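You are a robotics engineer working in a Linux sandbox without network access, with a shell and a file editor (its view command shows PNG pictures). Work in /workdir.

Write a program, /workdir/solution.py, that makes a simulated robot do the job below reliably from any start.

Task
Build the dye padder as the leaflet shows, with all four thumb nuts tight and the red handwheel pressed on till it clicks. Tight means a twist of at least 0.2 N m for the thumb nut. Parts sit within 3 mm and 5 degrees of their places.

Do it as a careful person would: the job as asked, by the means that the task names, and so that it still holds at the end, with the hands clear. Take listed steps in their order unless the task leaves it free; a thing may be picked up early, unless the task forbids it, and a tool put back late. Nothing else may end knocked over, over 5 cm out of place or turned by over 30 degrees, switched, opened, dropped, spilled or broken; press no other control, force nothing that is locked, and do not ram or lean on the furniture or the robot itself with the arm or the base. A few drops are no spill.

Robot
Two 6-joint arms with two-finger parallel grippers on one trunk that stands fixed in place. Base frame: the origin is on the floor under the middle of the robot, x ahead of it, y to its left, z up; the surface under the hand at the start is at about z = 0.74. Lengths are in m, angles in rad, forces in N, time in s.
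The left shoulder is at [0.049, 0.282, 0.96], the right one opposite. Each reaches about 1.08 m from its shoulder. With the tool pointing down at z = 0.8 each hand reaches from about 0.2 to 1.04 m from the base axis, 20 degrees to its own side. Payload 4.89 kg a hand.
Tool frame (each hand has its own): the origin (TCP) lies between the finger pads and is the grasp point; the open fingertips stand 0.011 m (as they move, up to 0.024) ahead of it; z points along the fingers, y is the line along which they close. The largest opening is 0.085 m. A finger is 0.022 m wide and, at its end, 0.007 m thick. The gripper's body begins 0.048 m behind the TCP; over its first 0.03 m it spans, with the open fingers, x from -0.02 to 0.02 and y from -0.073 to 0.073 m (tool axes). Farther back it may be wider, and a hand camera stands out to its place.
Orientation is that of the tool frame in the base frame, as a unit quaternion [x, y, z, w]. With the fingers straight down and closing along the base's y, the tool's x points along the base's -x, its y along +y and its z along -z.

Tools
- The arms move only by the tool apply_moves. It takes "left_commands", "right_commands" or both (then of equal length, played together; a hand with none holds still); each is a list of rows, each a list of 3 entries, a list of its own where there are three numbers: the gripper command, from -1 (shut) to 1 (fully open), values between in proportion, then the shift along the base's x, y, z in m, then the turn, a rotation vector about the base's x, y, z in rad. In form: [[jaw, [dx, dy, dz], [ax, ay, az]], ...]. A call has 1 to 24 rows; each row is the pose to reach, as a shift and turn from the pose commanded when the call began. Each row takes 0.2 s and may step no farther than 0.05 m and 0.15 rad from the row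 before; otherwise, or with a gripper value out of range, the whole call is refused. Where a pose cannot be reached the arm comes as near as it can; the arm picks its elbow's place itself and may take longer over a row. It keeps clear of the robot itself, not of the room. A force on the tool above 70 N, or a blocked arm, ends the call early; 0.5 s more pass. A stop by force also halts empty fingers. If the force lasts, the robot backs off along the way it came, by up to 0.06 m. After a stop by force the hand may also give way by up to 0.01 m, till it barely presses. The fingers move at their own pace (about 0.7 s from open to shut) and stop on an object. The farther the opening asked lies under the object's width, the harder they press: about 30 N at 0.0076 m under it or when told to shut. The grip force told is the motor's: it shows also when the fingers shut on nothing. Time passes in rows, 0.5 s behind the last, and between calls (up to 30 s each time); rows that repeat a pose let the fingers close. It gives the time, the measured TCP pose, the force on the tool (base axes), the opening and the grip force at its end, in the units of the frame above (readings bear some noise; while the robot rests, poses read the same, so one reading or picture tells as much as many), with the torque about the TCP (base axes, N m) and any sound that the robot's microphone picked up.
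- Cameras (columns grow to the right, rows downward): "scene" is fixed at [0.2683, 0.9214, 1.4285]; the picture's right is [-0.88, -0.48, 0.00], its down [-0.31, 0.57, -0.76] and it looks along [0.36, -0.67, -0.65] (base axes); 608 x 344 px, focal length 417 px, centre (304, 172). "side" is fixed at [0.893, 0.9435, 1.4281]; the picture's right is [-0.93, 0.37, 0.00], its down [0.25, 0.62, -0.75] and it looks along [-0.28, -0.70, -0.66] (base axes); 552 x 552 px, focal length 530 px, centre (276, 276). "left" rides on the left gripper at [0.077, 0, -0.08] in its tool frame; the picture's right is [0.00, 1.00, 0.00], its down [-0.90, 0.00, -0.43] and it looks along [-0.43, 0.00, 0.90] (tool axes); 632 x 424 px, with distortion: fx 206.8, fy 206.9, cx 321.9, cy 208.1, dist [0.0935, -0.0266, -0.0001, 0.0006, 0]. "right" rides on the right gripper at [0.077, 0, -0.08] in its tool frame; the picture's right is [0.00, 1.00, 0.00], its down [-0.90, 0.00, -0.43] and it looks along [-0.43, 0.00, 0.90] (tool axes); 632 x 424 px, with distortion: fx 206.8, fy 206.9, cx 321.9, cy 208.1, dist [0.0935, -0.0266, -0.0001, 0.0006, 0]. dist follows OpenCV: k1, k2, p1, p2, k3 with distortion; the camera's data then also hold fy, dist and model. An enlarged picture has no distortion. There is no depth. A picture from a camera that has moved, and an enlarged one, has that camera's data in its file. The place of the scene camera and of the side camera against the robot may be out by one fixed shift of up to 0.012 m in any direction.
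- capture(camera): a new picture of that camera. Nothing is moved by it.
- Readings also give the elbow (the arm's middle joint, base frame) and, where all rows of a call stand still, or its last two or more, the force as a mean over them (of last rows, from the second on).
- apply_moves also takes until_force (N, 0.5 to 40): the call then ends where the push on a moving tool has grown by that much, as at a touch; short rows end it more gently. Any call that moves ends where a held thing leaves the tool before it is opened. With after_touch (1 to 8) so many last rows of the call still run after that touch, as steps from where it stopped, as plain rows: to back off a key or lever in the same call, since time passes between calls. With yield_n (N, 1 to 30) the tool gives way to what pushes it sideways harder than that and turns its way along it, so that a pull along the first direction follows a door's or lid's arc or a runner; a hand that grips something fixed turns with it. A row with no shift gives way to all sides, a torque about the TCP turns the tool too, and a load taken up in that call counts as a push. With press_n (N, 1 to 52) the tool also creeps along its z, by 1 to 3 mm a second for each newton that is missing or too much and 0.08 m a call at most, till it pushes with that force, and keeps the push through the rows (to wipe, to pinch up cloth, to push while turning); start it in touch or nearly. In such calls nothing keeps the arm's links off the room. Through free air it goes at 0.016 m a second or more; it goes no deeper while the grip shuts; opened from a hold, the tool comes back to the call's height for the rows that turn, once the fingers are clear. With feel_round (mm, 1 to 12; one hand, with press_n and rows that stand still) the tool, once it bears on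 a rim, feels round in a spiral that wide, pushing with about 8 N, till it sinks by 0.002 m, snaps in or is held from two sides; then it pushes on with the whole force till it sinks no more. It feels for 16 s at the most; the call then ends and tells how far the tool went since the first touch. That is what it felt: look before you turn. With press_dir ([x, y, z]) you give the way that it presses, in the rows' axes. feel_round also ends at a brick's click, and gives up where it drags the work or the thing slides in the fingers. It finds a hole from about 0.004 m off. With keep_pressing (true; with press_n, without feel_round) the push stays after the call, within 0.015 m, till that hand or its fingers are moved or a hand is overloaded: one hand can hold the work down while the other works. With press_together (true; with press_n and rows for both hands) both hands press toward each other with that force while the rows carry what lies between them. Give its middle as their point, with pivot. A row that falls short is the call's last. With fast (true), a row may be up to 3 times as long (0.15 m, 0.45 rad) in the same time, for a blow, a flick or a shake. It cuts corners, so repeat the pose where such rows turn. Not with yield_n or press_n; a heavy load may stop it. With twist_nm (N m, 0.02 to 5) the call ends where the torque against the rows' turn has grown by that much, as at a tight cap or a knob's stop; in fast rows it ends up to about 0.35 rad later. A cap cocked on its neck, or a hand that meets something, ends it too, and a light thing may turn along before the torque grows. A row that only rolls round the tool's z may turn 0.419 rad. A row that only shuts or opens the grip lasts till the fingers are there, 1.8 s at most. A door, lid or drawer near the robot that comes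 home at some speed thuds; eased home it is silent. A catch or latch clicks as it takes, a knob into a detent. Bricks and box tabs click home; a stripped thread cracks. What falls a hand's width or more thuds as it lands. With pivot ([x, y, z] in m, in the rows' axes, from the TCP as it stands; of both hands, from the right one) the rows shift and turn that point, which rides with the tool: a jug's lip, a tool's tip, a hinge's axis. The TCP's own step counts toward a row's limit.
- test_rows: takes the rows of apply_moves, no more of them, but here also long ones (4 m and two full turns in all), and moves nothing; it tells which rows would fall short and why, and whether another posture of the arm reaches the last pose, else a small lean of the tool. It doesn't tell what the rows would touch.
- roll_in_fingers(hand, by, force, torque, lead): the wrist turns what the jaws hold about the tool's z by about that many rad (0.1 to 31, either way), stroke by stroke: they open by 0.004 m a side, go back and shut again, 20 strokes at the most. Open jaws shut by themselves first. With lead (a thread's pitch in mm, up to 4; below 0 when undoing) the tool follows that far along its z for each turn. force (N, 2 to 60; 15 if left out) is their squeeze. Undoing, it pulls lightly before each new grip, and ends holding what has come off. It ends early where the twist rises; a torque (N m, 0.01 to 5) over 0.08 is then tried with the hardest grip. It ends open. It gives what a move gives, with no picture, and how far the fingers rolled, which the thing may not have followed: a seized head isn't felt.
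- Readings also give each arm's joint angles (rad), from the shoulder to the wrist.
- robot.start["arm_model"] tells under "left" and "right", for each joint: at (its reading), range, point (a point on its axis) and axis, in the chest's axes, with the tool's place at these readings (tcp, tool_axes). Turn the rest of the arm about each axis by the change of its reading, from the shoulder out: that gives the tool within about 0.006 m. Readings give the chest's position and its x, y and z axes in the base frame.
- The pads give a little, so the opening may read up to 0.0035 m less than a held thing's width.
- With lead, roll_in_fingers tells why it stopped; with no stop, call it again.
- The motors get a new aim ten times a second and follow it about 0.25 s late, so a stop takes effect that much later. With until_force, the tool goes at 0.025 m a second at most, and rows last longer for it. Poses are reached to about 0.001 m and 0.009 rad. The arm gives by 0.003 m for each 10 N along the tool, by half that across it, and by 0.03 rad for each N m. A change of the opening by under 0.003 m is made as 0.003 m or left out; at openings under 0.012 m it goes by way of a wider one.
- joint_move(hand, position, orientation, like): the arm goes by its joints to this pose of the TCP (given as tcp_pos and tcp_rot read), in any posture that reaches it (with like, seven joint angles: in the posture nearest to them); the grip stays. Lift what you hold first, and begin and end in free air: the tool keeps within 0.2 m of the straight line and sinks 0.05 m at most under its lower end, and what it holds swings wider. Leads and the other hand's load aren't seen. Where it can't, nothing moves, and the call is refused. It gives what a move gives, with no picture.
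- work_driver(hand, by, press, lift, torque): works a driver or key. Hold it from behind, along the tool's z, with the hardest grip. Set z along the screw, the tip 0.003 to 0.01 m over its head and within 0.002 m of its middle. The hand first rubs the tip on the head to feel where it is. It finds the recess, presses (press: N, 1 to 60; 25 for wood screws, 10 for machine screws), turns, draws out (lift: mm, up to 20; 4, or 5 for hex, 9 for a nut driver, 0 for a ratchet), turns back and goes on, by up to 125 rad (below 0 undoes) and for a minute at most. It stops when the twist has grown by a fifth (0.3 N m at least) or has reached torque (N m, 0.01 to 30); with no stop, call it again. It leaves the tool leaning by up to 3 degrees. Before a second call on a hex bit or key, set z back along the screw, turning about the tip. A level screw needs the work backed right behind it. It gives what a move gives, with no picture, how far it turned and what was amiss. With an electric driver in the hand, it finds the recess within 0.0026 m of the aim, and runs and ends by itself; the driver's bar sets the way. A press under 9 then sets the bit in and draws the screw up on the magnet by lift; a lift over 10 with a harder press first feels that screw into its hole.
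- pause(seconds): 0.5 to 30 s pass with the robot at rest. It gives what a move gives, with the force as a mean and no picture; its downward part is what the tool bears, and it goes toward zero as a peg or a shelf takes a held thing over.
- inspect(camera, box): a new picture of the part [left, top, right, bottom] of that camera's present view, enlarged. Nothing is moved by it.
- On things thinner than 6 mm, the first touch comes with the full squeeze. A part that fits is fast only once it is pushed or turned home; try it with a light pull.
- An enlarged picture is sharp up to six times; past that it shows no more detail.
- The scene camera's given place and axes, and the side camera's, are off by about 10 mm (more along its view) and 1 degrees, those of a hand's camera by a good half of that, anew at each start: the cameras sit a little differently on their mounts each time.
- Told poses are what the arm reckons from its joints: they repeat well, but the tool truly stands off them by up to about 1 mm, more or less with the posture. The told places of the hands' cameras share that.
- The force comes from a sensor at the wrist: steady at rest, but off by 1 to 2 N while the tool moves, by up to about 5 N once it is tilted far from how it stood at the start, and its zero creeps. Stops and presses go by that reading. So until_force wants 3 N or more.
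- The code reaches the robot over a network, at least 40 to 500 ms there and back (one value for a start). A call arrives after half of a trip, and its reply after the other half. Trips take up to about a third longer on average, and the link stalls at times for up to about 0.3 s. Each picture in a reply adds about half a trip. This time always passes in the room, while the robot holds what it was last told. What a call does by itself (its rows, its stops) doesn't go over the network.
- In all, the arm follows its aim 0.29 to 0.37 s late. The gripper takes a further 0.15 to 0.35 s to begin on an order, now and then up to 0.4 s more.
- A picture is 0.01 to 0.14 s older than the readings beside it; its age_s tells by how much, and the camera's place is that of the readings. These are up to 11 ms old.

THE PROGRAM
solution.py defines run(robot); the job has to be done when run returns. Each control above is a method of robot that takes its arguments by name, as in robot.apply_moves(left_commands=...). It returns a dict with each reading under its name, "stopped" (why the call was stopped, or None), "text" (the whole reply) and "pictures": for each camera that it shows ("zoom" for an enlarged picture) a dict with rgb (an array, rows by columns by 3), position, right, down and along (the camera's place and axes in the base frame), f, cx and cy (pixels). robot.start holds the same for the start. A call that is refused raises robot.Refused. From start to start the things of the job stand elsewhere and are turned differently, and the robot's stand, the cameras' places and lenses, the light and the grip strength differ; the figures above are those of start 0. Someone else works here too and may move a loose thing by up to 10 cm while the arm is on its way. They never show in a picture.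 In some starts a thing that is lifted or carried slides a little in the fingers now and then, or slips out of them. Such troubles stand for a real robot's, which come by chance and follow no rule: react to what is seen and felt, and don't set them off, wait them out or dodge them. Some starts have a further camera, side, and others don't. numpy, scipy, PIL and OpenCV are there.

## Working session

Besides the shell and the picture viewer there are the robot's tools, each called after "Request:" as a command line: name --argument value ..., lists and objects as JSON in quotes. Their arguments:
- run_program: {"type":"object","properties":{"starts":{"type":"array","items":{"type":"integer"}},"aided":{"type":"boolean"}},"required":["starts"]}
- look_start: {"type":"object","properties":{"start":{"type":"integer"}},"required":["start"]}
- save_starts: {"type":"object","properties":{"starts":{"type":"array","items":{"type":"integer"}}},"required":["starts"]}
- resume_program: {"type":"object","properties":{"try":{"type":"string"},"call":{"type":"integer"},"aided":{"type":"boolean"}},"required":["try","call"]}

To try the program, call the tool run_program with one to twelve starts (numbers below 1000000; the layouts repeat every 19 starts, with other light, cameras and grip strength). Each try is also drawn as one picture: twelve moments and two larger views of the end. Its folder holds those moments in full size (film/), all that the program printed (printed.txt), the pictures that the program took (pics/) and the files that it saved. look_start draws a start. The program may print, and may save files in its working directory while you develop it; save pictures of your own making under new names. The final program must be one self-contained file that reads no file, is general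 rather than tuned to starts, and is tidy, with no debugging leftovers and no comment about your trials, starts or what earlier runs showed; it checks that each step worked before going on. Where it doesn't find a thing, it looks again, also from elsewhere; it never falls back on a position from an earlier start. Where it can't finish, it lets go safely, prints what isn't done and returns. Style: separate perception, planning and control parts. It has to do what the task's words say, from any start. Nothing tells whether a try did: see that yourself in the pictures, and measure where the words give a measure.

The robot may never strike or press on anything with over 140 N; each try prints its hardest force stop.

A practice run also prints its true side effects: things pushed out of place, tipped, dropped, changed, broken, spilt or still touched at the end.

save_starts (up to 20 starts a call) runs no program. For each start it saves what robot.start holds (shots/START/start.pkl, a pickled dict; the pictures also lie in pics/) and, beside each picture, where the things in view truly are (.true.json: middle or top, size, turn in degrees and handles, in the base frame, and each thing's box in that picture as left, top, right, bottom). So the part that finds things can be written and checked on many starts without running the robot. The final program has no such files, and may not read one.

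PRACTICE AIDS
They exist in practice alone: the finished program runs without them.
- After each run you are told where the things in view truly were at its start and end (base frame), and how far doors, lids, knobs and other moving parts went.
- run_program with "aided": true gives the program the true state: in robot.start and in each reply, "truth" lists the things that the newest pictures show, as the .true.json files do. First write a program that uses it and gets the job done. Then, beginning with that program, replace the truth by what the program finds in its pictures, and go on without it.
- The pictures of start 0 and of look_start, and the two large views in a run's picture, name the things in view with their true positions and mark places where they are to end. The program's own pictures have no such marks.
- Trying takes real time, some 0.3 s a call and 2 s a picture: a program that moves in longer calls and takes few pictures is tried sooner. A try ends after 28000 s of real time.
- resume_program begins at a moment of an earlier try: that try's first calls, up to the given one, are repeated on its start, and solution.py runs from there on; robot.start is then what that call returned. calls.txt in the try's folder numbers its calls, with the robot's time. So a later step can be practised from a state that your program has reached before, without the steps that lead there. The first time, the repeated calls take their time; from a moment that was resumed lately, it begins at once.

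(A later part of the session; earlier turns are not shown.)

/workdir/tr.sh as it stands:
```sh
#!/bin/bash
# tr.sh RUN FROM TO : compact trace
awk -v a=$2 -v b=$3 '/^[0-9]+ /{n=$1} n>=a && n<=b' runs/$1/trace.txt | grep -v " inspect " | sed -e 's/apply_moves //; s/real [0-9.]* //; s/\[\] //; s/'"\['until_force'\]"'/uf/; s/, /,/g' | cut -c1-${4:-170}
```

```bash
cd /workdir && ls && wc -l src/* && cat build.py && cat f.sh && cat exp/devtail.py && cat exp/m1.py
```

```text
build.py
cal006.pkl
cal007.pkl
cal008.pkl
cal009.pkl
dev.py
e1.py
e10.py
e2.py
e3.py
e4.py
e5.py
e6.py
e7.py
e8.py
e9.py
ed.py
exp
f.sh
heights.pkl
lib.py
mont.py
old
pics
runs
sets.pkl
shots
solution.py
src
start0
t10.py
t11.py
t12.py
t13.py
t14.py
t15.py
t16.py
t17.py
t18.py
t19.py
t2.py
t20.py
t21.py
t22.py
t23.py
t24.py
t25.py
t26.py
t27.py
t28.py
t29.py
t3.py
t30.py
t31.py
t32.py
t33.py
t34.py
t35.py
t36.py
t40.py
t41.py
t42.py
t7.py
t8.py
t9.py
tr.sh
v
   29 src/00_head.py
   93 src/10_geometry.py
  108 src/15_shapes.py
   62 src/18_things.py
   60 src/20_robot.py
   86 src/25_parts.py
  104 src/30_pictures.py
  101 src/35_fit.py
  301 src/38_find.py
  115 src/39_scene.py
   74 src/40_paths.py
  158 src/42_grasps.py
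   72 src/44_drag.py
  120 src/50_hand.py
  413 src/60_job.py
 1896 total
import glob, sys
s=''.join(open(f).read() for f in sorted(glob.glob('/workdir/src/[0-9]*.py')))
if len(sys.argv)>1:
    s+=open('/workdir/exp/devtail.py').read()+'RESUME = %r\n'%(('/workdir/runs/%s/ck%s.pkl'%(sys.argv[2],sys.argv[3])) if len(sys.argv)>2 else None)+open('/workdir/exp/%s.py'%sys.argv[1]).read()
open('/workdir/solution.py','w').write(s); compile(s,'solution.py','exec')
#!/bin/bash
./tr.sh $1 $2 $3 ${4:-130} | grep -v "^  File\|^    \|Traceback\|run_path\|CHECKP\|^$\|^During" | sed -e "s/\['press_n','feel_round','press_dir'\]/FR/; s/t=[0-9.]* //"


# ---- development hooks ----
import pickle, time, traceback, os, sys
np.set_printoptions(precision=1, suppress=True, linewidth=200)
KINDS = {k.name: k for k in PARTS + [BASE, TRAY, PEG_TRAY, SADDLE_TRAY]}
enc = lambda t: t and (t.kind.name, t.pose.copy(), t.score)
def dec(e):
    if not e: return None
    t = Thing(KINDS[e[0]], e[1]); t.score = e[2]; return t
class Counted:
    def __init__(s, robot): s.r, s.n, s.start, s.Refused, s.last, s.t = robot, 0, robot.start, robot.Refused, robot.start, 0
    def __getattr__(s, name):
        f = getattr(s.r, name)
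        def g(**k):
            s.n += 1; t0 = time.time(); s.last = r = f(**k); h = k.get('hand') or k.get('camera') or ('left' if 'left_commands' in k else 'right'); s.t = r.get('t') or s.t
            TRACE.write(f"{s.n} {name} {h} {len(k.get(h + '_commands', []))} {[x for x in k if 'commands' not in x and x not in ('box', 'camera')]} t={r.get('t')} real {time.time() - t0:.1f} F{r.get(h + '_ft_force')} M{r.get(h + '_moment')} w{r.get(h + '_gripper_width')} g{r.get(h + '_grasp_force')} p{r.get(h + '_tcp_pos')} { {k: v for k, v in r.items() if not k.startswith(('left_', 'right_', 'chest', 'left joints', 'right joints')) and k not in ('t', 'text', 'pictures', 'truth') and v and 'as was asked' not in str(v)} or ''} {'TOUCH' * ('as was asked' in (r.get('stopped') or ''))}\n"); return r
        return g
TRACE = open('trace.txt', 'w', buffering=1); B = R = None
def state(b):
    sc = b.scene
    return dict(base=enc(sc.base), trays=[enc(t) for t in sc.trays], loose=[enc(t) for t in sc.loose], n=len(sc.filled))
def checkpoint(b, name=''):
    d = state(b); sc = b.scene
    d.update(table=sc.table, ground=sc.ground.astype(np.float32), calls=R.n, side=b.side, begun=b.begun, fastened=b.fastened, hands={s: dict({k: v for k, v in vars(h).items() if k not in ('robot', 'held', 'heard', 'lens')}, held=enc(h.held)) for s, h in b.hands.items()})
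    pickle.dump(d, open(f'ck{R.n}.pkl', 'wb')); TRACE.write(f'CHECKPOINT {R.n} {name} filled {len(sc.filled)}\n')
def restore(robot, f):
    d = pickle.load(open(f, 'rb')); b = Builder.__new__(Builder); robot.n = d['calls']; sc = b.scene = Scene(); b.mishaps = (Trouble, robot.Refused, ValueError)
    sc.table = d['table']; sc.ground = d['ground']; sc.high_ground = highest_around(sc.ground, .05); sc.base = dec(d['base']); sc.trays = [dec(e) for e in d['trays']]; sc.loose = [dec(e) for e in d['loose']]; sc.filled = LEAFLET[:d['n']]
    b.hands = {}; b.side = d.get('side', -1); b.begun = d.get('begun', False); b.fastened = d.get('fastened', False); lenses = None
    for s, v in d['hands'].items():
        h = b.hands[s] = Hand.__new__(Hand); vars(h).update(v); h.robot = robot; h.heard = ''; h.grips = v.get('grips', False); h.held = dec(v['held'])
        if 'lens' not in v: h.lens = pickle.load(open(os.path.dirname(f) + '/lens.pkl', 'rb'))[s]
    return b
_inspect = Hand.inspect
def inspect(self, box):
    p = _inspect(self, box); fr = sys._getframe(1); tags = []
    while fr: tags.append(fr.f_code.co_name); fr = fr.f_back
    d = dict(R.last['pictures']['zoom']); d['rgb'] = cv2.imencode('.png', d['rgb'])[1]
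    pickle.dump(dict(d, hand=self.name, width=self.opening, tags=tags, call=R.n, mount=self.mount, white=self.white, held=enc(self.held), scene=state(B)), PICS); PICS.flush()
    return p
Hand.inspect = inspect; PICS = open('pics.pkl', 'wb')
_fit = fit
def fit(thing, pictures, *a, **k):
    r = _fit(thing, pictures, *a, **k); who = sys._getframe(1).f_code.co_name
    if who.startswith(('refit_base', 'refind')): TRACE.write(f'  {who} {r.kind.name} {r.score:.2f} seen {r.seen:.2f} moved {difference(thing.pose, r.pose) * 1000}\n')
    return r
_refit_held = refit_held
def refit_held(part, picture, screens, shifts):
    r = _refit_held(part, picture, screens, shifts); TRACE.write(f'  held {r.kind.name} {r.score:.2f} seen {r.seen:.2f} moved {difference(part.pose, r.pose) * 1000}\n'); return r
_find_seated = find_seated
def find_seated(scene, seat, way, pictures):
    part = _find_seated(scene, seat, way, pictures); place = scene.seated(seat).pose
    if not part: TRACE.write(f'SEATED {len(scene.filled)} none\n'); return part
    d, a = part.misfit(place)
    TRACE.write(f'SEATED {len(scene.filled)} {seat.kind.name} {part.score:.2f} seen {part.seen:.2f} {(inverse(scene.base.pose)[:3, :3] @ (part.position - place[:3, 3])) * 1000} {d * 1000:.1f} mm {np.degrees(a):.1f} deg\n')
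    return part
def wrap_method(name, after):
    f = getattr(Builder, name)
    def g(self, *a, **k):
        r = f(self, *a, **k); after(self, r); return r
    setattr(Builder, name, g)
def surveyed(b, r):
    TRACE.write('FOUND ' + '; '.join(f'{t.kind.name} {t.score:.2f} ({t.position[0] * 1000:.0f} {t.position[1] * 1000:.0f} {t.position[2] * 1000:.0f})' for t in [b.scene.base] + b.scene.loose) + '\n'); checkpoint(b, 'surveyed')
wrap_method('survey', surveyed); wrap_method('mount', lambda b, r: checkpoint(b)); wrap_method('draw_base', lambda b, r: checkpoint(b, 'drawn'))
wrap_method('slide', lambda b, r: TRACE.write(f'SLIDE {r}\n')); wrap_method('mend', lambda b, r: print(R.n, len(b.scene.filled), 'MENDED'))
_print = print
def print(*a):
    TRACE.write(' '.join(map(str, a)) + '\n')
    if str(a[0]).startswith('Setback'): TRACE.write(traceback.format_exc()); checkpoint(B, 'trouble'); a = (R.n, len(B.scene.filled)) + a
    _print(*a)
def run(robot):
    global B, R
    R = Counted(robot); t0 = time.time()
    B = restore(R, RESUME) if RESUME else Builder(R)
    pickle.dump({s: dict(h.lens, rgb=np.zeros(h.lens['rgb'].shape[:2] + (0,))) for s, h in B.hands.items()}, open('lens.pkl', 'wb'))
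    try: main(B)
    except Exception as e: print('FAILED at call', R.n, repr(e)); TRACE.write(traceback.format_exc()); checkpoint(B, 'failed')
    print('filled', len(B.scene.filled), 'calls', R.n, 'robot %.0f real %.0f' % (R.t, time.time() - t0))
def main(b):
    b.build()
```

```bash
cd /workdir && cat src/60_job.py
```

```text
# ---------------------------------------------------------------------------------------------
# The job
# ---------------------------------------------------------------------------------------------

# Views of the bare table for finding a camera's mount: offset of the spot looked at, yaw, distance, slant.
MOUNT_VIEWS = [((0, 0.06), 0, 0.32, 0.43), ((0, -0.06), 0, 0.32, 0.43), ((0.03, 0), 0, 0.29, 0), ((0, 0.05), 1.2, 0.3, 0),
               ((0, -0.03), 1.5, 0.27, 0.7), ((0, 0), 0, 0.3, 0.85), ((0, 0.04), -1.4, 0.27, 0.5), ((0, -0.05), -1.4, 0.3, 0)]
SURVEY_ROWS = [(0.37, 0.0), (0.56, 0.0), (0.68, 0.3)]
SURVEY_SPANS = {1: np.linspace(0.8, 0.2, 7), -1: np.linspace(-0.4, 0.1, 6)}
VIEW_OFFSETS = np.array([(0, 0, 0), (0.03, 0.04, -0.03), (0.01, -0.04, 0.01)])
TWISTS = (0.022, -0.022, 0)
SHORT_OF_HOME = {BUFFER: 0.028, NUT: 0.0125, WHEEL: 0.008}
SOFT_GRIP = 1.9 * MM


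class Builder:
    """Looks at the table and builds the padder, step by step as the leaflet shows."""

    def __init__(self, robot):
        self.scene, self.side = Scene(), 1
        self.hands = {side: Hand(robot, name) for name, side in SIDES.items()}
        self.mishaps = (Trouble, robot.Refused, ValueError)
        self.begun = self.fastened = False

    # Moving about

    def travel(self, hand, goal):
        hand.move(*plan_travel(self.scene, hand.side, hand.tool, goal, hand.opening, hand.held))

    def park(self, hand):
        rest = tool_pose((0.32, 0.62 * hand.side, 1.08), 0.5 * hand.side)
        if np.linalg.norm(difference(hand.tool, rest)) > 0.02:
            self.travel(hand, rest)

    def use(self, side):
        """The hand on that side, with the other one out of its way."""
        self.park(self.hands[-side])
        self.side = side
        return self.hands[side]

    def hand_for(self, thing):
        """The hand that reaches a thing more easily; if in doubt, the one in use."""
        return self.use(min(self.hands, key=lambda side: Arm(side, tool_pose(thing.position)).span - 0.15 * (side == self.side)))

    # Looking

    def calibrate(self, hand, offset):
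        middle, pictures = np.array([0.44, 0.08 + 0.3 * hand.side, TABLE_Z]) + offset * [1, 1, 0], []
        for (ahead, aside), yaw, distance, slant in MOUNT_VIEWS:
            tool = tool_pose((0, 0, 0), hand.side * yaw) @ pose(axes=rot(slant * EY))
            camera = tool @ CAMERA_MOUNT
            hand.move(shifted(tool, middle + [ahead, hand.side * aside, 0] - distance * camera[:3, 2] - camera[:3, 3]))
            pictures.append(hand.inspect((166, 50, 476, 258)))
        hand.white = np.median([np.median(picture.rgb, axis=(0, 1)) for picture in pictures], axis=0)
        hand.mount = find_mount(pictures, middle)

    def survey(self, offset):
        """Looks over the whole table, from places that are shifted by offset."""
        rows = []
        for side, span in SURVEY_SPANS.items():
            hand = self.use(side)
            hand.release(FULL_OPENING)
            for row, (x, lean) in enumerate(SURVEY_ROWS):
                tool = tool_pose(offset, 0, -lean * EY)
                tools = [shifted(tool, [x, y, 1.14] - tool[:3, :3] @ CAMERA_MOUNT[:3, 3]) for y in span]
                rows.append(self.tour(hand, tools[::-1] if row % 2 else tools, lambda: hand.inspect((148, 0, 496, 232))))
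        self.scene.read(rows)

    def tour(self, hand, tools, take_picture):
        """Pictures from those of the tool poses that the arm gets to."""
        pictures = []
        for tool in tools:
            with contextlib.suppress(OutOfReach):
                self.travel(hand, tool)
                pictures.append(take_picture())
        return pictures

    def look_closely(self, hand, points):
        if not hand.held:
            hand.release(FULL_OPENING)
        return self.tour(hand, plan_views(self.scene, hand.side, points, hand.held), lambda: hand.look(points, 0.015))

    def locate(self, hand, part):
        """Brings a loose part's pose up to date."""
        found = refind(self.scene, part, self.look_closely(hand, part.hull()))
        if not found:
            raise Trouble(f"the {part.kind.name} is no longer where it was seen")
        part.pose, part.score = found.pose, found.score

    def locate_base(self, hand, pictures, reaches=(6, 3, 1.5, 1)):
        """Brings the base's pose up to date. Tells whether the pictures show it well enough for that."""
        carried = [Thing(hand.held.kind, picture.tool @ hand.held.pose) for picture in pictures if hand.held]
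        found = refit_base(self.scene, pictures, carried, reaches)
        if found:
            self.scene.base.pose = found.pose
        return bool(found)

    def seek_base(self, hand):
        if not self.locate_base(hand, self.look_closely(hand, self.scene.base.hull()), (16, 10, 6, 3, 1.5, 1)):
            raise Trouble("the base is no longer where it was seen")

    def locate_held(self, hand):
        """Brings the pose of the part in the fingers up to date; it may have slid or turned there."""
        part = hand.carried()
        found = refit_held(part, hand.look(part.hull(), 0.008), (), [0])
        if found.score < 0.7:
            found = max(found, search_held(part, hand.look(part.hull(), 0.025)), key=score_of)
        if found.score < GOOD_SCORE:
            raise Trouble(f"the {found.kind.name} does not sit in the fingers as it should")
        hand.held.pose = inverse(hand.tool) @ found.pose

    def track_held(self, hand, out):
        """Looks whether the part in the fingers has stayed behind on its way in."""
        part = hand.carried()
        found = refit_held(part, hand.look(part.hull(), 0.012), self.scene.things(), np.outer(range(-4, 13, 4), MM * out))
        if found.score > SURE_SCORE:
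            hand.held.pose = inverse(hand.tool) @ found.pose

    def examine(self, seat):
        """The part that is in a seat or on its way there; None if there is none."""
        seated = self.scene.seated(seat)
        hand = self.hand_for(seated)
        for way in (0 * EZ, entry(self.scene, seat) if len(seat.kind.shape.holes.centres) else 0.015 * EZ):
            part = find_seated(self.scene, seat, way, self.look_closely(hand, np.r_[seated.hull(), seated.hull() + way]))
            if part:
                return part
        return None

    # Handling

    def draw_base(self):
        """Draws the base by a post to where both hands reach all of it."""
        for _ in range(5):
            pull = plan_pull(self.scene)
            if not pull:
                return
            hand = self.use(pull[0])
            self.seek_base(hand)
            side, tools = plan_pull(self.scene) or pull
            hand = self.use(side)
            hand.set_jaws(0.024)
            self.travel(hand, drawn_back(tools[0], 0.07))
            if hand.feel(tools[0], 4 * MM):
                hand.move(drawn_back(hand.tool, 0.05))
                raise Trouble("the fingers met something on their way to a post")
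            hand.set_jaws(0)
            grip = inverse(self.scene.base.pose) @ tools[0]
            with contextlib.suppress(Trouble):
                hand.follow(tools[1:])
            self.scene.base.pose = tools[nearest(tools, hand.tool)] @ inverse(grip)
            hand.set_jaws(0.024)
            hand.move(drawn_back(hand.tool, 0.07))
            self.seek_base(hand)

    def take_hold(self, hand, part, transfer):
        grasp = transfer.grasp
        hand.set_jaws(grasp.opening)
        self.travel(hand, drawn_back(transfer.pick, 0.04))
        if hand.feel(transfer.pick, 3 * MM):
            if np.linalg.norm(difference(hand.tool, transfer.pick)[:3]) > 2 * MM:
                hand.move(drawn_back(transfer.pick, 0.04))
                raise Trouble(f"the fingers met something on their way to the {part.kind.name}")
            hand.move(drawn_back(hand.tool, 1.5 * MM))
        if not hand.close(grasp.width - SOFT_GRIP if part.kind is BUFFER else 0) or abs(hand.opening - grasp.width + MM) > 3 * MM:
            hand.set_jaws(grasp.opening)
            hand.move(drawn_back(transfer.pick, 0.04))
            raise Trouble(f"the fingers did not close on the {part.kind.name}")
        self.scene.loose.remove(part)
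        hand.held = Thing(part.kind, inverse(grasp.tool))

    def pick(self, hand, part, transfer):
        self.take_hold(hand, part, transfer)
        hand.move(shifted(hand.tool, 0.04 * EZ), step=0.01)

    def let_go(self, hand, way):
        hand.release(max(hand.opening + 2 * SLACK, 0.014))
        hand.move(shifted(hand.tool, way), step=0.02)

    def set_down(self, hand, goal):
        """Lays the part in the hand on the table, and returns it."""
        self.travel(hand, shifted(goal, 0.04 * EZ) @ inverse(hand.held.pose))
        with contextlib.suppress(Trouble):
            self.locate_held(hand)
        tool = goal @ inverse(hand.held.pose)
        hand.move(shifted(tool, 0.04 * EZ))
        hand.feel(shifted(tool, 6 * MM * EZ), 4 * MM) or hand.feel(shifted(tool, -2 * MM * EZ), 1.5 * MM, 4)
        part = Thing(hand.held.kind, goal)
        self.let_go(hand, 0.04 * EZ)
        self.scene.loose.append(part)
        return part

    def align(self, hand, seat, goal):
        """Holds the part at the start of its way in; goal is in the base's frame."""
        def start(farther):
            way = entry(self.scene, seat)
            return shifted(self.scene.base.pose @ goal, way + farther * unit(way)) @ inverse(hand.held.pose)

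        self.travel(hand, start(0.01))
        self.locate_held(hand)
        if not self.locate_base(hand, [hand.look(self.scene.base.hull(), 0.012)]):
            self.seek_base(hand)
            self.travel(hand, start(0.01))
            self.locate_held(hand)
        for _ in range(3):
            if not can_insert(self.scene, hand.held, hand.opening, seat, self.scene.base.pose @ goal):
                raise Trouble(f"the {hand.held.kind.name} has slid too far in the fingers")
            step = difference(hand.tool, start(0.01))
            if np.linalg.norm(step[:3]) < 4 * MM and np.linalg.norm(step[3:]) < 0.06:
                break
            hand.move(start(0.01))
            self.locate_held(hand)
        hand.move(start(4 * MM))
        hand.tool = hand.reading
        hand.move(start(0))

    def slide(self, hand, seat, home):
        """Slides the part into its seat, feeling round where it catches. Tells whether it came that near to home."""
        way, goal = entry(self.scene, seat), self.scene.seated(seat).position
        out, twists, start, width = unit(way), list(TWISTS), hand.carried().pose, hand.opening

        def left():
            return (hand.carried().position - goal) @ out

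        for _ in range(10):
            for end, step in ((np.linalg.norm(way) - 0.011, 1.5), (home + 5 * MM, 4.5), (home - 6 * MM, 1.5)):
                if end < left() and hand.feel(shifted(hand.tool, (end - left()) * out), step * MM, 6):
                    break
            if abs(hand.opening - width) > 5 * MM:
                raise Trouble(f"the {seat.kind.name} has turned in the fingers")
            if left() < home + 0.012 or seat.kind is BUFFER:
                self.track_held(hand, out)
            if left() < home:
                return seat.kind is not WHEEL or self.press(hand)
            before, caught = left(), hand.tool
            hand.feel_round(-out, 2.5 * MM)
            if left() > before - 2 * MM and left() > home:
                if not twists:
                    break
                hand.move(shifted(caught, 2 * MM * out))
                step = np.r_[out * ((hand.carried().pose - start)[:3, 3] @ out), twists.pop(0) * out]
                hand.move(nudged(start, step) @ inverse(hand.held.pose))
        return False

    def insert(self, hand, seat, goal):
        """Brings the part in the hand into its seat. One that will neither go in nor come out is let go of."""
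        goal = inverse(self.scene.base.pose) @ goal
        for home in (2 * MM, 4 * MM):
            self.align(hand, seat, goal)
            way, start = entry(self.scene, seat), hand.tool
            try:
                if self.slide(hand, seat, SHORT_OF_HOME.get(seat.kind, home)):
                    return
                if hand.feel(shifted(hand.tool, (start - hand.tool)[:3, 3] + 0.01 * unit(way)), 4 * MM, 15):
                    raise Trouble(f"the {seat.kind.name} is stuck")
            except Trouble:
                self.let_go(hand, way)
                raise
        raise Trouble(f"the {seat.kind.name} does not go home")

    def fetch(self, part, seat):
        """Picks up a part in a grasp that suits its seat, after laying it otherwise if need be.

        Returns the hand and the part's goal, or None if the part can't be gripped.
        """
        for _ in range(4):
            hand = self.hand_for(part)
            self.locate(hand, part)
            transfer = plan_mounting(self.scene, hand.side, part, seat)
            if transfer:
                self.pick(hand, part, transfer)
                return hand, transfer.goal
            transfer = plan_turning(self.scene, hand.side, part, seat)
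            if not transfer:
                break
            self.pick(hand, part, transfer)
            part = self.set_down(hand, transfer.goal)
        return None

    def tighten(self, hand):
        """Starts the nut on its thread, turning it about its own axis; then grips it squarely and screws it down."""
        nut, grip = hand.carried().position, hand.tool
        stroke = Arm(hand.side, grip).roll + 2.6
        hand.follow([pose(nut - turn / (2 * np.pi) * PITCH * EZ, rot(-turn * EZ)) @ shifted(grip, -nut)
                     for turn in np.linspace(0, stroke, int(stroke / 0.135) + 2)[1:]], twist_nm=NUT_TORQUE / 2)
        hand.release(hand.opening + 2 * SLACK)
        hand.tool = hand.reading
        hand.move(tool_pose((*nut[:2], hand.tool[2, 3]), lean_and_yaw(hand.tool)[1]))
        self.fastened = any(hand.screw(31) for _ in range(6))

    def press(self, hand):
        """Pushes the handwheel along its shaft in short steps. Tells whether it clicked."""
        for _ in range(14):
            hand.play([shifted(hand.tool, -1.5 * MM * self.scene.base.pose[:3, 0])])
            self.fastened = "snap" in hand.heard or "click" in hand.heard
            if self.fastened:
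                break
        return self.fastened

    def push_down(self, seat, part):
        """Pushes a buffer down its post with the fingertips, one on each side of the post."""
        hand, seated = self.hand_for(part), self.scene.seated(seat)
        hand.set_jaws(0.012)
        tips = tool_pose(seated.position + tip_ahead(0.012) * EZ, Arm(hand.side, tool_pose(seated.position)).heading)
        over = shifted(tips, entry(self.scene, seat) + 0.02 * EZ)
        self.travel(hand, over)
        hand.feel(shifted(tips, 8 * MM * EZ), 2 * MM, 10)
        hand.move(over)

    def bring(self, seat, parts):
        """Puts the first of the parts that can be gripped in the seat."""
        fetched = next(filter(None, (self.fetch(part, seat) for part in parts)), None)
        if not fetched:
            raise Trouble(f"no {seat.kind.name} is to be had")
        hand, goal = fetched
        hand.heard, self.begun, self.fastened = "", True, False
        self.insert(hand, seat, goal)
        if seat.kind is NUT:
            self.tighten(hand)
        self.let_go(hand, entry(self.scene, seat))

    def mend(self, seat, part):
        """Deals with a part that is at its seat but not home."""
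        if seat.kind is BUFFER:
            return self.push_down(seat, part)
        self.scene.loose.append(part)
        if seat.kind not in (NUT, WHEEL):
            self.begun = False
            return self.bring(seat, [part])
        hand = self.hand_for(part)
        transfer = plan_mounting(self.scene, hand.side, part, seat)
        if not transfer:
            raise Trouble(f"the {seat.kind.name} can't be gripped again")
        self.take_hold(hand, part, transfer)
        try:
            self.tighten(hand) if seat.kind is NUT else self.press(hand)
        finally:
            self.let_go(hand, entry(self.scene, seat))

    def is_home(self, seat, part, limit):
        place, out = self.scene.seated(seat).pose, unit(entry(self.scene, seat))
        off, angle = part.position - place[:3, 3], part.misfit(place)[1]
        short, aside = off @ out, np.linalg.norm(np.cross(off, out))
        if seat.kind in (NUT, WHEEL):
            return aside < 4 * MM and angle < 0.12 and (short < 3.5 * MM if self.fastened else seat.kind is WHEEL and short < MM)
        return aside < limit and angle < np.radians(5) and short < limit + 0.6 * MM

    def mount(self, seat):
        """Puts a part in its seat, unless one is there already, and sees to it that it sits as it should."""
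        part = self.examine(seat) if self.begun else None
        if part:
            self.scene.loose = [other for other in self.scene.loose if np.linalg.norm(other.middle() - part.middle()) > 0.01]
        else:
            self.bring(seat, sorted((part for part in self.scene.loose if part.kind is seat.kind), key=score_of)[::-1])
            part = self.examine(seat)
        for limit in (2.2 * MM, 3 * MM, 3 * MM):
            if not part:
                break
            if self.is_home(seat, part, limit):
                self.scene.filled.append(seat)
                self.begun = self.fastened = False
                return
            self.mend(seat, part)
            part = self.examine(seat)
        raise Trouble(f"the {seat.kind.name} does not sit in its place")

    def empty_hands(self):
        for hand in self.hands.values():
            if hand.held:
                goal = plan_laying_down(self.scene, hand.side, hand.held, hand.opening, self.scene.empty_seats()[0])
                if goal is None:
                    raise Trouble(f"there is no place to lay the {hand.held.kind.name} down")
                self.set_down(hand, goal)

    def work(self, offset):
        """Looks at everything anew and does the steps of the leaflet that are left."""
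        self.empty_hands()
        for side, hand in self.hands.items():
            if hand.mount is CAMERA_MOUNT:
                self.calibrate(self.use(side), offset)
        self.survey(offset)
        self.draw_base()
        for seat in self.scene.empty_seats():
            self.mount(seat)

    def withdraw(self):
        with contextlib.suppress(*self.mishaps):
            self.empty_hands()
        for hand in self.hands.values():
            with contextlib.suppress(*self.mishaps):
                self.park(hand)

    def build(self):
        """Works till all is done or one step has failed too often. Returns the seats that are still empty."""
        setbacks = []
        while len(setbacks) < 16 and setbacks.count(len(self.scene.filled)) < 5:
            try:
                self.work(VIEW_OFFSETS[len(setbacks) % len(VIEW_OFFSETS)])
                break
            except self.mishaps as mishap:
                print(f"Setback: {mishap}.")
                setbacks.append(len(self.scene.filled))
        self.withdraw()
        return self.scene.empty_seats()


def run(robot):
    left_over = Builder(robot).build()
    if left_over:
        print("Not done:", ", ".join(seat.kind.name for seat in left_over))
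    else:
        print("The padder is built.")
```

```bash
cd /workdir && cat src/00_head.py src/10_geometry.py src/15_shapes.py src/18_things.py src/20_robot.py src/25_parts.py
```

```text
"""Builds the dye padder of the leaflet with a two-armed robot.

Parts of this file: geometry, models of the things, perception, planning, control, the job.
Lengths are in m, angles in rad, forces in N. A pose is a 4 x 4 matrix in the robot's base frame.
"""
import contextlib
import functools
import itertools
from typing import NamedTuple

import cv2
import numpy as np
from scipy import fft, ndimage
from scipy.optimize import least_squares
from scipy.spatial.transform import Rotation

MM = 0.001
TABLE_Z = 0.74
EX, EY, EZ = np.eye(3)


class Trouble(Exception):
    """A step did not work out."""


class OutOfReach(Trouble):
    """The arm does not get to a pose."""


# ---------------------------------------------------------------------------------------------
# Geometry
# ---------------------------------------------------------------------------------------------

DOWN = np.diag([-1.0, 1.0, -1.0])


def unit(v):
    v = np.asarray(v, float)
    return v / np.maximum(np.linalg.norm(v, axis=-1, keepdims=True), 1e-12)


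def dot(a, b):
    return np.sum(a * b, axis=-1)


def wrap(angle):
    return (angle + np.pi) % (2 * np.pi) - np.pi


def rot(vector):
    return cv2.Rodrigues(np.asarray(vector, float))[0]


def rotvec(matrix):
    return Rotation.from_matrix(matrix[:3, :3]).as_rotvec()


def pose(position=(0, 0, 0), axes=None):
    T = np.eye(4)
    T[:3, 3] = position
    if axes is not None:
        T[:3, :3] = axes
    return T


def inverse(T):
    return pose(-T[:3, :3].T @ T[:3, 3], T[:3, :3].T)


def apply(T, points):
    return np.asarray(points, float) @ T[:3, :3].T + T[:3, 3]


def shifted(T, shift):
    return pose(T[:3, 3] + shift, T[:3, :3])


def nudged(T, step):
    """T shifted by step[:3] and turned about its own origin by step[3:], both in the base's axes."""
    return pose(T[:3, 3] + step[:3], rot(step[3:]) @ T[:3, :3])


def difference(A, B):
    """The step that nudges A to B."""
    return np.r_[B[:3, 3] - A[:3, 3], rotvec(B[:3, :3] @ A[:3, :3].T)]


def nearest(poses, T):
    """The index of the pose that is nearest to T."""
    return int(np.argmin([np.linalg.norm(difference(T, other) * [3, 3, 3, 1, 1, 1]) for other in poses]))


def angle_between(a, b):
    return np.arctan2(np.linalg.norm(np.cross(a, b)), np.dot(a, b))


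def turn_onto(a, b):
    """The rotation vector of the shortest turn from direction a to direction b."""
    axis = np.cross(a, b)
    if np.linalg.norm(axis) < 1e-9 and np.dot(a, b) < 0:
        axis = np.cross(a, EX if abs(a[0]) < 0.9 else EY)
    return unit(axis) * angle_between(a, b)


def heading(v):
    return np.arctan2(v[1], v[0])


def level(angle):
    return np.array([np.cos(angle), np.sin(angle), 0.0])


def tool_pose(position, yaw=0.0, lean=(0, 0, 0)):
    """The tool pointing down, turned by yaw and then leant by a rotation vector."""
    return pose(position, rot(lean) @ rot(yaw * EZ) @ DOWN)


def lean_and_yaw(T):
    lean = turn_onto(-EZ, T[:3, 2])
    return lean, heading(rot(-lean) @ -T[:3, 0])




def box(x, y, z):
    """A box between the given bounds, in mm."""
    bounds = np.sort([x, y, z], axis=1) * MM
    return np.r_[bounds.mean(1), np.ptp(bounds, axis=1) / 2, 0]


def rod(radius, z, x=0, y=0):
    """A cylinder along z between the given heights, in mm."""
    return np.r_[np.array([x, y, np.mean(z), radius, radius, np.ptp(z) / 2]) * MM, 1]


class Solids:
    """A union of boxes and cylinders that lie along the axes of one frame."""

    def __init__(self, solids):
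        solids = np.reshape(solids, (-1, 7))
        self.centres, self.halves, self.round = solids[:, :3], solids[:, 3:6], solids[:, 6] > 0

    def distance(self, points):
        nearest = np.full(points.shape[:-1], np.inf)
        for centre, half, is_round in zip(self.centres, self.halves, self.round):
            x, y, z = (np.abs(points[..., k] - centre[k]) for k in range(3))
            out = [np.hypot(x, y) - half[0], z - half[2]] if is_round else [x - half[0], y - half[1], z - half[2]]
            inside = np.minimum(np.max(out, axis=0), 0)
            nearest = np.minimum(nearest, np.sqrt(sum(np.maximum(d, 0) ** 2 for d in out)) + inside)
        return nearest

    def hides(self, points, eye, grow):
        """Which points cannot be seen from eye when all solids are grown by that much."""
        start, way, half = points[:, None] - self.centres, (eye - points)[:, None] + 1e-9, self.halves + grow
        first, second = (-half - start) / way, (half - start) / way
        enter, leave = np.minimum(first, second).max(-1), np.maximum(first, second).min(-1)
        a, b = (way[..., :2] ** 2).sum(-1), (start * way)[..., :2].sum(-1)
        root = np.sqrt(np.maximum(b * b - a * ((start[..., :2] ** 2).sum(-1) - half[:, 0] ** 2), 0))
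        enter = np.where(self.round, np.maximum(enter, (-b - root) / a), enter)
        leave = np.where(self.round, np.minimum(leave, (-b + root) / a), leave)
        return np.any((leave > enter) & (leave > 0) & (enter < 1), axis=1)

    def edges(self, spacing):
        """Points on all edges, each with the normals of the two faces that meet there."""
        rows = []
        for centre, half, is_round in zip(self.centres, self.halves, self.round):
            if is_round:
                for angle in np.linspace(0, 2 * np.pi, max(12, int(2 * np.pi * half[0] / spacing)), endpoint=False):
                    rows += [(centre + half * (level(angle) + end), level(angle), end) for end in (EZ, -EZ)]
                continue
            for (along, a, b), i, j in itertools.product(((EX, EY, EZ), (EY, EZ, EX), (EZ, EX, EY)), (-1, 1), (-1, 1)):
                rows += [(centre + half * (t * along + i * a + j * b), i * a, j * b)
                         for t in spread(2 * half @ along, spacing)]
        return np.reshape(rows, (-1, 3, 3))


def spread(length, spacing):
    """Evenly spread places between -1 and 1, about spacing apart on that length."""
    count = max(1, round(length / spacing))
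    return (2 * np.arange(count) + 1) / count - 1


class Shape(Solids):
    """Solids with holes, and the lines by which they show in a picture. Bare solids lack the thing's colour."""

    def __init__(self, solids, holes=(), spacing=3, chamfer=0.0, bare=()):
        super().__init__([*solids, *bare])
        self.holes, self.bare, self.chamfer = Solids(holes), Solids(bare), chamfer * MM
        low, high = (self.centres - self.halves).min(0), (self.centres + self.halves).max(0)
        self.middle, self.half = (low + high) / 2, (high - low) / 2
        self.corners = np.array(list(itertools.product(*zip(low, high))))
        self.radius = np.linalg.norm(self.corners, axis=1).max()
        edges = np.concatenate([self.edges(spacing * MM), self.holes.edges(spacing * MM) * [[1], [-1], [1]]])
        filled = sum(self.contains(edges[:, 0] + 0.2 * MM * (i * edges[:, 1] + j * edges[:, 2])).astype(int)
                     for i in (-1, 1) for j in (-1, 1))
        self.hull = edges[filled == 1, 0]
        self.lines, self.convex = edges[filled % 2 == 1], filled[filled % 2 == 1] == 1
        self.cores = np.reshape([(*(centre + t * half[2] * EZ), half[0])
                                 for centre, half in zip(self.centres[self.round], self.halves[self.round])
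                                 for t in spread(2 * half[2], spacing * MM)], (-1, 4))

    def contains(self, points):
        return (self.distance(points) < 0) & (self.holes.distance(points) > 0)

    def is_coloured(self, points):
        return self.bare.distance(points) > MM

    def outline(self, eye):
        """The edge points seen from eye, the ways across the edges, and which of them part the thing from behind."""
        points, first, second = self.lines.transpose(1, 0, 2)
        sight = unit(eye - points)
        along = np.cross(first, second)
        across = unit(np.cross(along, sight))
        across *= np.where(dot(across, first + second) < 0, -1, 1)[:, None]
        facing = np.stack([dot(first, sight), dot(second, sight)])
        border = self.convex & (facing.min(0) < 0)
        bulge = border * np.abs(dot(across, first - second))
        points = points + (self.convex * self.chamfer / 2)[:, None] * (bulge[:, None] * across - first - second)
        usable = (facing.max(0) > 0.1) & (np.abs(dot(along, sight)) < 0.95)
        rows = [(points[usable], across[usable], border[usable])]

        towards = (eye - self.cores[:, :3]) * [1, 1, 0]
        share = np.minimum(self.cores[:, 3] / (np.linalg.norm(towards, axis=1) + 1e-9), 1)[:, None]
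        usable = np.abs(unit(eye - self.cores[:, :3])[:, 2]) < 0.97
        for side in (-1, 1):
            across = share * unit(towards) + side * np.sqrt(1 - share ** 2) * np.cross(EZ, unit(towards))
            rows.append(((self.cores[:, :3] + self.cores[:, 3:] * across)[usable], across[usable], usable[usable]))
        points, across, border = (np.concatenate(column) for column in zip(*rows))
        seen = ~self.hides(points, eye, -0.2 * MM - self.chamfer)
        return points[seen], across[seen], border[seen]


FREE = np.array([0.05, 0.05, 0.05, 1, 1, 1])
FLAT = np.array([0.05, 0.05, 0.0003, 0.001, 0.001, 1])
IN_HAND = np.array([0.01, 0.001, 0.01, 0.03, 0.5, 0.03])
HELD_FAST = np.array([0.0002, 0.0005, 0.0002, 0.01, 0.01, 0.01])
PINNED = np.array([0.05, 0.05, 1e-5, 1e-4, 1e-4, 1])


class Kind:
    """One sort of thing.

    rests are the ways it can lie, alike the axes of half turns that leave it the same, and pinches its pairs of
    faces for the fingers, each as a box between them and the axis across it. A round thing's axis is its z.
    """

    def __init__(self, name, shape, rests=(), colour=None, alike=(), is_round=False, pinches=(), leeway=FREE):
        self.name, self.shape, self.rests, self.colour, self.is_round = name, shape, rests, colour, is_round
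        self.pinches, self.leeway = pinches, leeway
        self.alike = [np.eye(4)] + [pose(axes=rot(np.pi * axis)) for axis in alike]


class Thing:
    """A thing at a pose.

    A fit adds how well it matched the pictures, in all and across its weakest way, and which part of it was seen.
    """

    def __init__(self, kind, place):
        self.kind, self.pose, self.score, self.weakest, self.seen = kind, place, 0.0, 0.0, 0.0

    @property
    def position(self):
        return self.pose[:3, 3]

    def middle(self):
        return apply(self.pose, self.kind.shape.middle)

    def hull(self):
        return apply(self.pose, self.kind.shape.hull)

    def is_near(self, point, distance):
        return np.linalg.norm(point - self.position) < distance + self.kind.shape.radius

    def distance(self, points):
        return self.kind.shape.distance(apply(inverse(self.pose), points))

    def gap(self, other, enough):
        """The distance between two things, up to enough; below zero where they overlap."""
        if other.is_near(self.position, self.kind.shape.radius + enough):
            for a, b in ((self, other), (other, self)):
                points = apply(inverse(a.pose) @ b.pose, b.kind.shape.hull)
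                near = points[np.all(np.abs(points - a.kind.shape.middle) < a.kind.shape.half + enough, axis=1)]
                if len(near):
                    enough = min(enough, a.kind.shape.distance(near).min())
        return enough

    def misfit(self, place):
        """How far and by what angle the thing is off a pose, counting poses that look the same as one."""
        angles = [angle_between(T[:3, 2], place[:3, 2]) if self.kind.is_round
                  else np.linalg.norm(difference(T, place)[3:]) for T in self.pose @ self.kind.alike]
        return np.linalg.norm(self.position - place[:3, 3]), min(angles)


# ---------------------------------------------------------------------------------------------
# Models: the robot
# ---------------------------------------------------------------------------------------------

SIDES = {"left": 1, "right": -1}
FULL_OPENING = 0.0853
CAMERA_MOUNT = pose([0.077, 0, -0.08], np.array([[0, 1, 0], [-0.9026, 0, -0.4305], [-0.4305, 0, 0.9026]]).T)


def tip_ahead(opening):
    """How far the fingertips stand ahead of the TCP."""
    return np.sqrt(0.0575 ** 2 - (0.037 - (FULL_OPENING - opening) / 2) ** 2) - 0.033


def finger_solids(opening):
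    """The boxes that make up both fingers and their links, in the tool's frame."""
    half, tip = opening / 2 / MM, tip_ahead(opening) / MM
    solids = [((-11, 11), (half, half + 7), (tip - 38, tip)), ((-11, 11), (half + 6, half + 13), (tip - 42, tip - 7)),
              ((-15, 15), (half + 1, half + 14), (tip - 52, tip - 38))]
    for width, start, end in ((19.5, (half + 7.5, tip - 45), (13, -77)), (13, (half + 12, tip - 47), (half + 25, tip - 51)),
                              (13, (half + 25, tip - 51), (55 + half / 5, -64 - half / 2))):
        solids += [((-width, width), (y - 6, y + 6), (z - 6, z + 6)) for y, z in np.linspace(start, end, 4)]
    return [box(x, np.multiply(side, y), z) for x, y, z in solids for side in (-1, 1)]


@functools.cache
def gripper_kind(millimetres, whole):
    body = [box((-20, 20), (-24, 24), (-84, -48)), box((-20, 20), (-50, 50), (-102, -70)), rod(40, (-200, -100)),
            box((-55, 0), (-18, 18), (-121, -84)), box((20, 70), (-14, 14), (-126, -98)),
            box((62, 101), (-14, 14), (-117, -83))]
    return Kind("gripper", Shape(finger_solids(millimetres * MM) + (body if whole else []), spacing=6))


def gripper(tool, opening, whole=True):
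    """The gripper with its camera, or its fingers alone, as a thing."""
    return Thing(gripper_kind(round(opening / MM), whole), tool)


def arm_root(side):
    return np.array([0.06, 0.42 * side, 0.96])


class Arm:
    """How an arm stands, elbow up, with its tool at a pose. spare is how far it is from the limits of its reach."""

    def __init__(self, side, tool):
        root, wrist = arm_root(side), tool[:3, 3] - 0.242 * tool[:3, 2]
        radius = np.linalg.norm((wrist - root)[:2])
        self.heading = heading(wrist - root) + side * np.arcsin(min(1.0, 0.134 / radius))
        left = level(self.heading + np.pi / 2)
        outward = np.cross(tool[:3, 2], left)
        knuckle = wrist - 0.1 * unit(outward)
        self.span = np.hypot((knuckle - root) @ level(self.heading), knuckle[2] - root[2])
        self.roll = np.arctan2(np.cross(outward, tool[:3, 0]) @ tool[:3, 2], -outward @ tool[:3, 0])
        self.joints = np.array([wrist, knuckle, knuckle + 0.13 * side * left])
        ahead = min(wrist[0] - 0.06 * (side * wrist[1] < 0), tool[0, 3])
        self.spare = min(self.span - 0.22, 0.81 - self.span, (2.9 - abs(self.roll)) / 5,
                         (np.linalg.norm(outward) - 0.4) / 5, radius - 0.22, ahead - 0.2)


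# ---------------------------------------------------------------------------------------------
# Models: the padder's parts
# ---------------------------------------------------------------------------------------------

UPRIGHT, ON_SIDE, ON_END, UPSIDE_DOWN = np.eye(3), rot(np.pi / 2 * EY), rot(np.pi / 2 * EX), rot(np.pi * EY)
POST_X, POST_GAP, ROLLER_Y, POST_TOP, PLATE = 85, 28, 17.5, 140, 12
POSTS = [(x, ROLLER_Y + y) for x in (-POST_X, POST_X) for y in (-POST_GAP, POST_GAP)]
TROUGH_Y, SEAT_Y = -6.5, -29.7
PITCH, TRAY_HEIGHT = 1.25 * MM, 8 * MM


def block_kind(name, colour, height, notch_below, notch_above):
    top, side = height / 2, (-9.9, 9.9)
    shape = Shape([box(side, (-39.85, -5.5), (-top, top)), box(side, (5.5, 39.85), (-top, top)),
                   box(side, (-6, 6), (5.1 * notch_below - top, top - 5.1 * notch_above))],
                  [rod(4.6, (-top, top), y=y) for y in (-POST_GAP, POST_GAP)], chamfer=0.5)
    even = notch_below == notch_above
    return Kind(name, shape, [UPRIGHT, ON_SIDE, ON_END] + [UPSIDE_DOWN] * (not even), colour, [EZ] + [EX, EY] * even,
                pinches=[(box((-10, 10), (-40, 40), (-top, top)), axis) for axis in range(3)])


def round_kind(name, colour, shape, rests, even, radius, length, leeway=FREE):
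    """A round thing that is gripped across a part of that radius and length."""
    pinch = box((-radius / 3, radius / 3), (-radius, radius), (-length / 2, length / 2))
    return Kind(name, shape, rests, colour, [EX] * even, True, [(pinch, 1)], leeway)


def roller_kind(colour, long_end):
    shape = Shape([rod(20, (-64, 64))], spacing=4, chamfer=0.3, bare=[rod(8, (-74, 74)), rod(5, (-97, long_end))])
    return round_kind(f"{colour} roller", colour, shape, [ON_SIDE], long_end == 97, 20, 128)


BASE = Kind("base", Shape(
    [box((-103, 103), (-77.5, 77.5), (0, PLATE))]
    + [box((-50, 50), y, (PLATE, PLATE + 3)) for y in ((53, 58), (-71, -66))]
    + [box((side * 75, side * 80), (-58, -35), (PLATE, PLATE + 3)) for side in (-1, 1)]
    + [rod(4, (PLATE, POST_TOP), x, y) for x, y in POSTS], spacing=6), [UPRIGHT], leeway=FLAT)
TRAY_PLATE = box((-135, 135), (-140, 140), (0, 8))
TRAY = Kind("tray", Shape([TRAY_PLATE], spacing=12), [UPRIGHT], alike=[EZ], leeway=FLAT)
PEG_TRAY = Kind("peg tray", Shape(
    [TRAY_PLATE, rod(4, (8, 18), -90, -100)] + [rod(3, (8, 18), -90, y) for y in (-30, 20, 70, 120)]
    + [rod(3, (8, 16), -15, y) for y in (-105, -35, 35, 105)], spacing=12), leeway=FLAT)
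SADDLE_TRAY = Kind("saddle tray", Shape(
    [TRAY_PLATE] + [box((x - 13, x + 13), (y - 4, y + 4), (8, 25)) for x in (-110, -42) for y in (-85, 85)]
    + [box((x - 4, x + 4), (y - 2.5, y + 2.5), (8, 15)) for x in (20, 110) for y in (-99, -81)], spacing=6), leeway=FLAT)
TROUGH = Kind("trough", Shape(
    [box((-66, 66), (-51, 51), (-12, -10)), box((-73, 73), (-58, 58), (-10.2, -7))]
    + [solid for side in (-1, 1) for solid in (
        box((-73, 73), (side * 55.2, side * 58), (-7, 12)), box((side * 70.2, side * 73), (-58, 58), (-7, 12)),
        box((side * 58, side * 70.2), (SEAT_Y - 10.5, SEAT_Y - 6.6), (-7, 9)),
        box((side * 58, side * 70.2), (SEAT_Y + 6.6, SEAT_Y + 10.5), (-7, 9)),
        box((side * 58, side * 70.2), (SEAT_Y - 6.6, SEAT_Y + 6.6), (-7, -2)))], spacing=6), [UPRIGHT], "yellow",
    pinches=[(box((-40, 40), (side * 55, side * 58), (-7, 12)), 1) for side in (-1, 1)])
BAR = round_kind("dip bar", None, Shape([rod(6, (-67.7, 67.7))], spacing=4), [ON_SIDE], True, 6, 100, PINNED)
BOTTOM_BLOCK = block_kind("bottom block", "black", 36, False, True)
DOUBLE_BLOCK = block_kind("double block", "blue", 40, True, True)
CAP_BLOCK = block_kind("cap block", "green", 18, True, False)
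BLACK_ROLLER = roller_kind("black", 118)
ORANGE_ROLLER = roller_kind("orange", 97)
BUFFER = round_kind("spring buffer", "yellow", Shape([rod(9, (-10, 10))], [rod(5.3, (-10, 10))], 2, 0.5),
                    [UPRIGHT, ON_SIDE], True, 9, 20)
NUT = round_kind("thumb nut", "yellow", Shape([rod(12.7, (-4.7, 5)), rod(8.3, (-9, -4.7))], [rod(5, (-9, 5))], 2, 0.5),
                 [UPRIGHT, ON_SIDE, UPSIDE_DOWN, rot(0.8 * EY)], False, 12.8, 10)
WHEEL = round_kind("handwheel", "red", Shape([rod(27.5, (-5.3, 6)), rod(11.5, (-20, -5.3))], [rod(5.2, (-20, -6))], 3, 1.0),
                   [UPRIGHT, ON_SIDE, UPSIDE_DOWN, rot(0.68 * EY)], False, 27.5, 12)


class Seat(NamedTuple):
    """A part's place in the finished padder, in the frame of its base."""
    kind: Kind
    pose: np.ndarray


def seats(kind, spots, height, axes=UPRIGHT):
    return [Seat(kind, pose(np.array([x, y, height]) * MM, axes)) for x, y in spots]


BEARINGS = [(-POST_X, ROLLER_Y), (POST_X, ROLLER_Y)]
LEAFLET = (seats(TROUGH, [(0, TROUGH_Y)], 24) + seats(BAR, [(0, TROUGH_Y + SEAT_Y)], 28, ON_SIDE)
           + seats(BOTTOM_BLOCK, BEARINGS, 30) + seats(BLACK_ROLLER, [(0, ROLLER_Y)], 48, ON_SIDE)
           + seats(DOUBLE_BLOCK, BEARINGS, 68) + seats(ORANGE_ROLLER, [(0, ROLLER_Y)], 88, ON_SIDE)
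           + seats(CAP_BLOCK, BEARINGS, 97) + seats(BUFFER, POSTS, 116) + seats(NUT, POSTS, 135)
           + seats(WHEEL, [(125, ROLLER_Y)], 48, ON_SIDE))
PARTS = list(dict.fromkeys(seat.kind for seat in LEAFLET))
```

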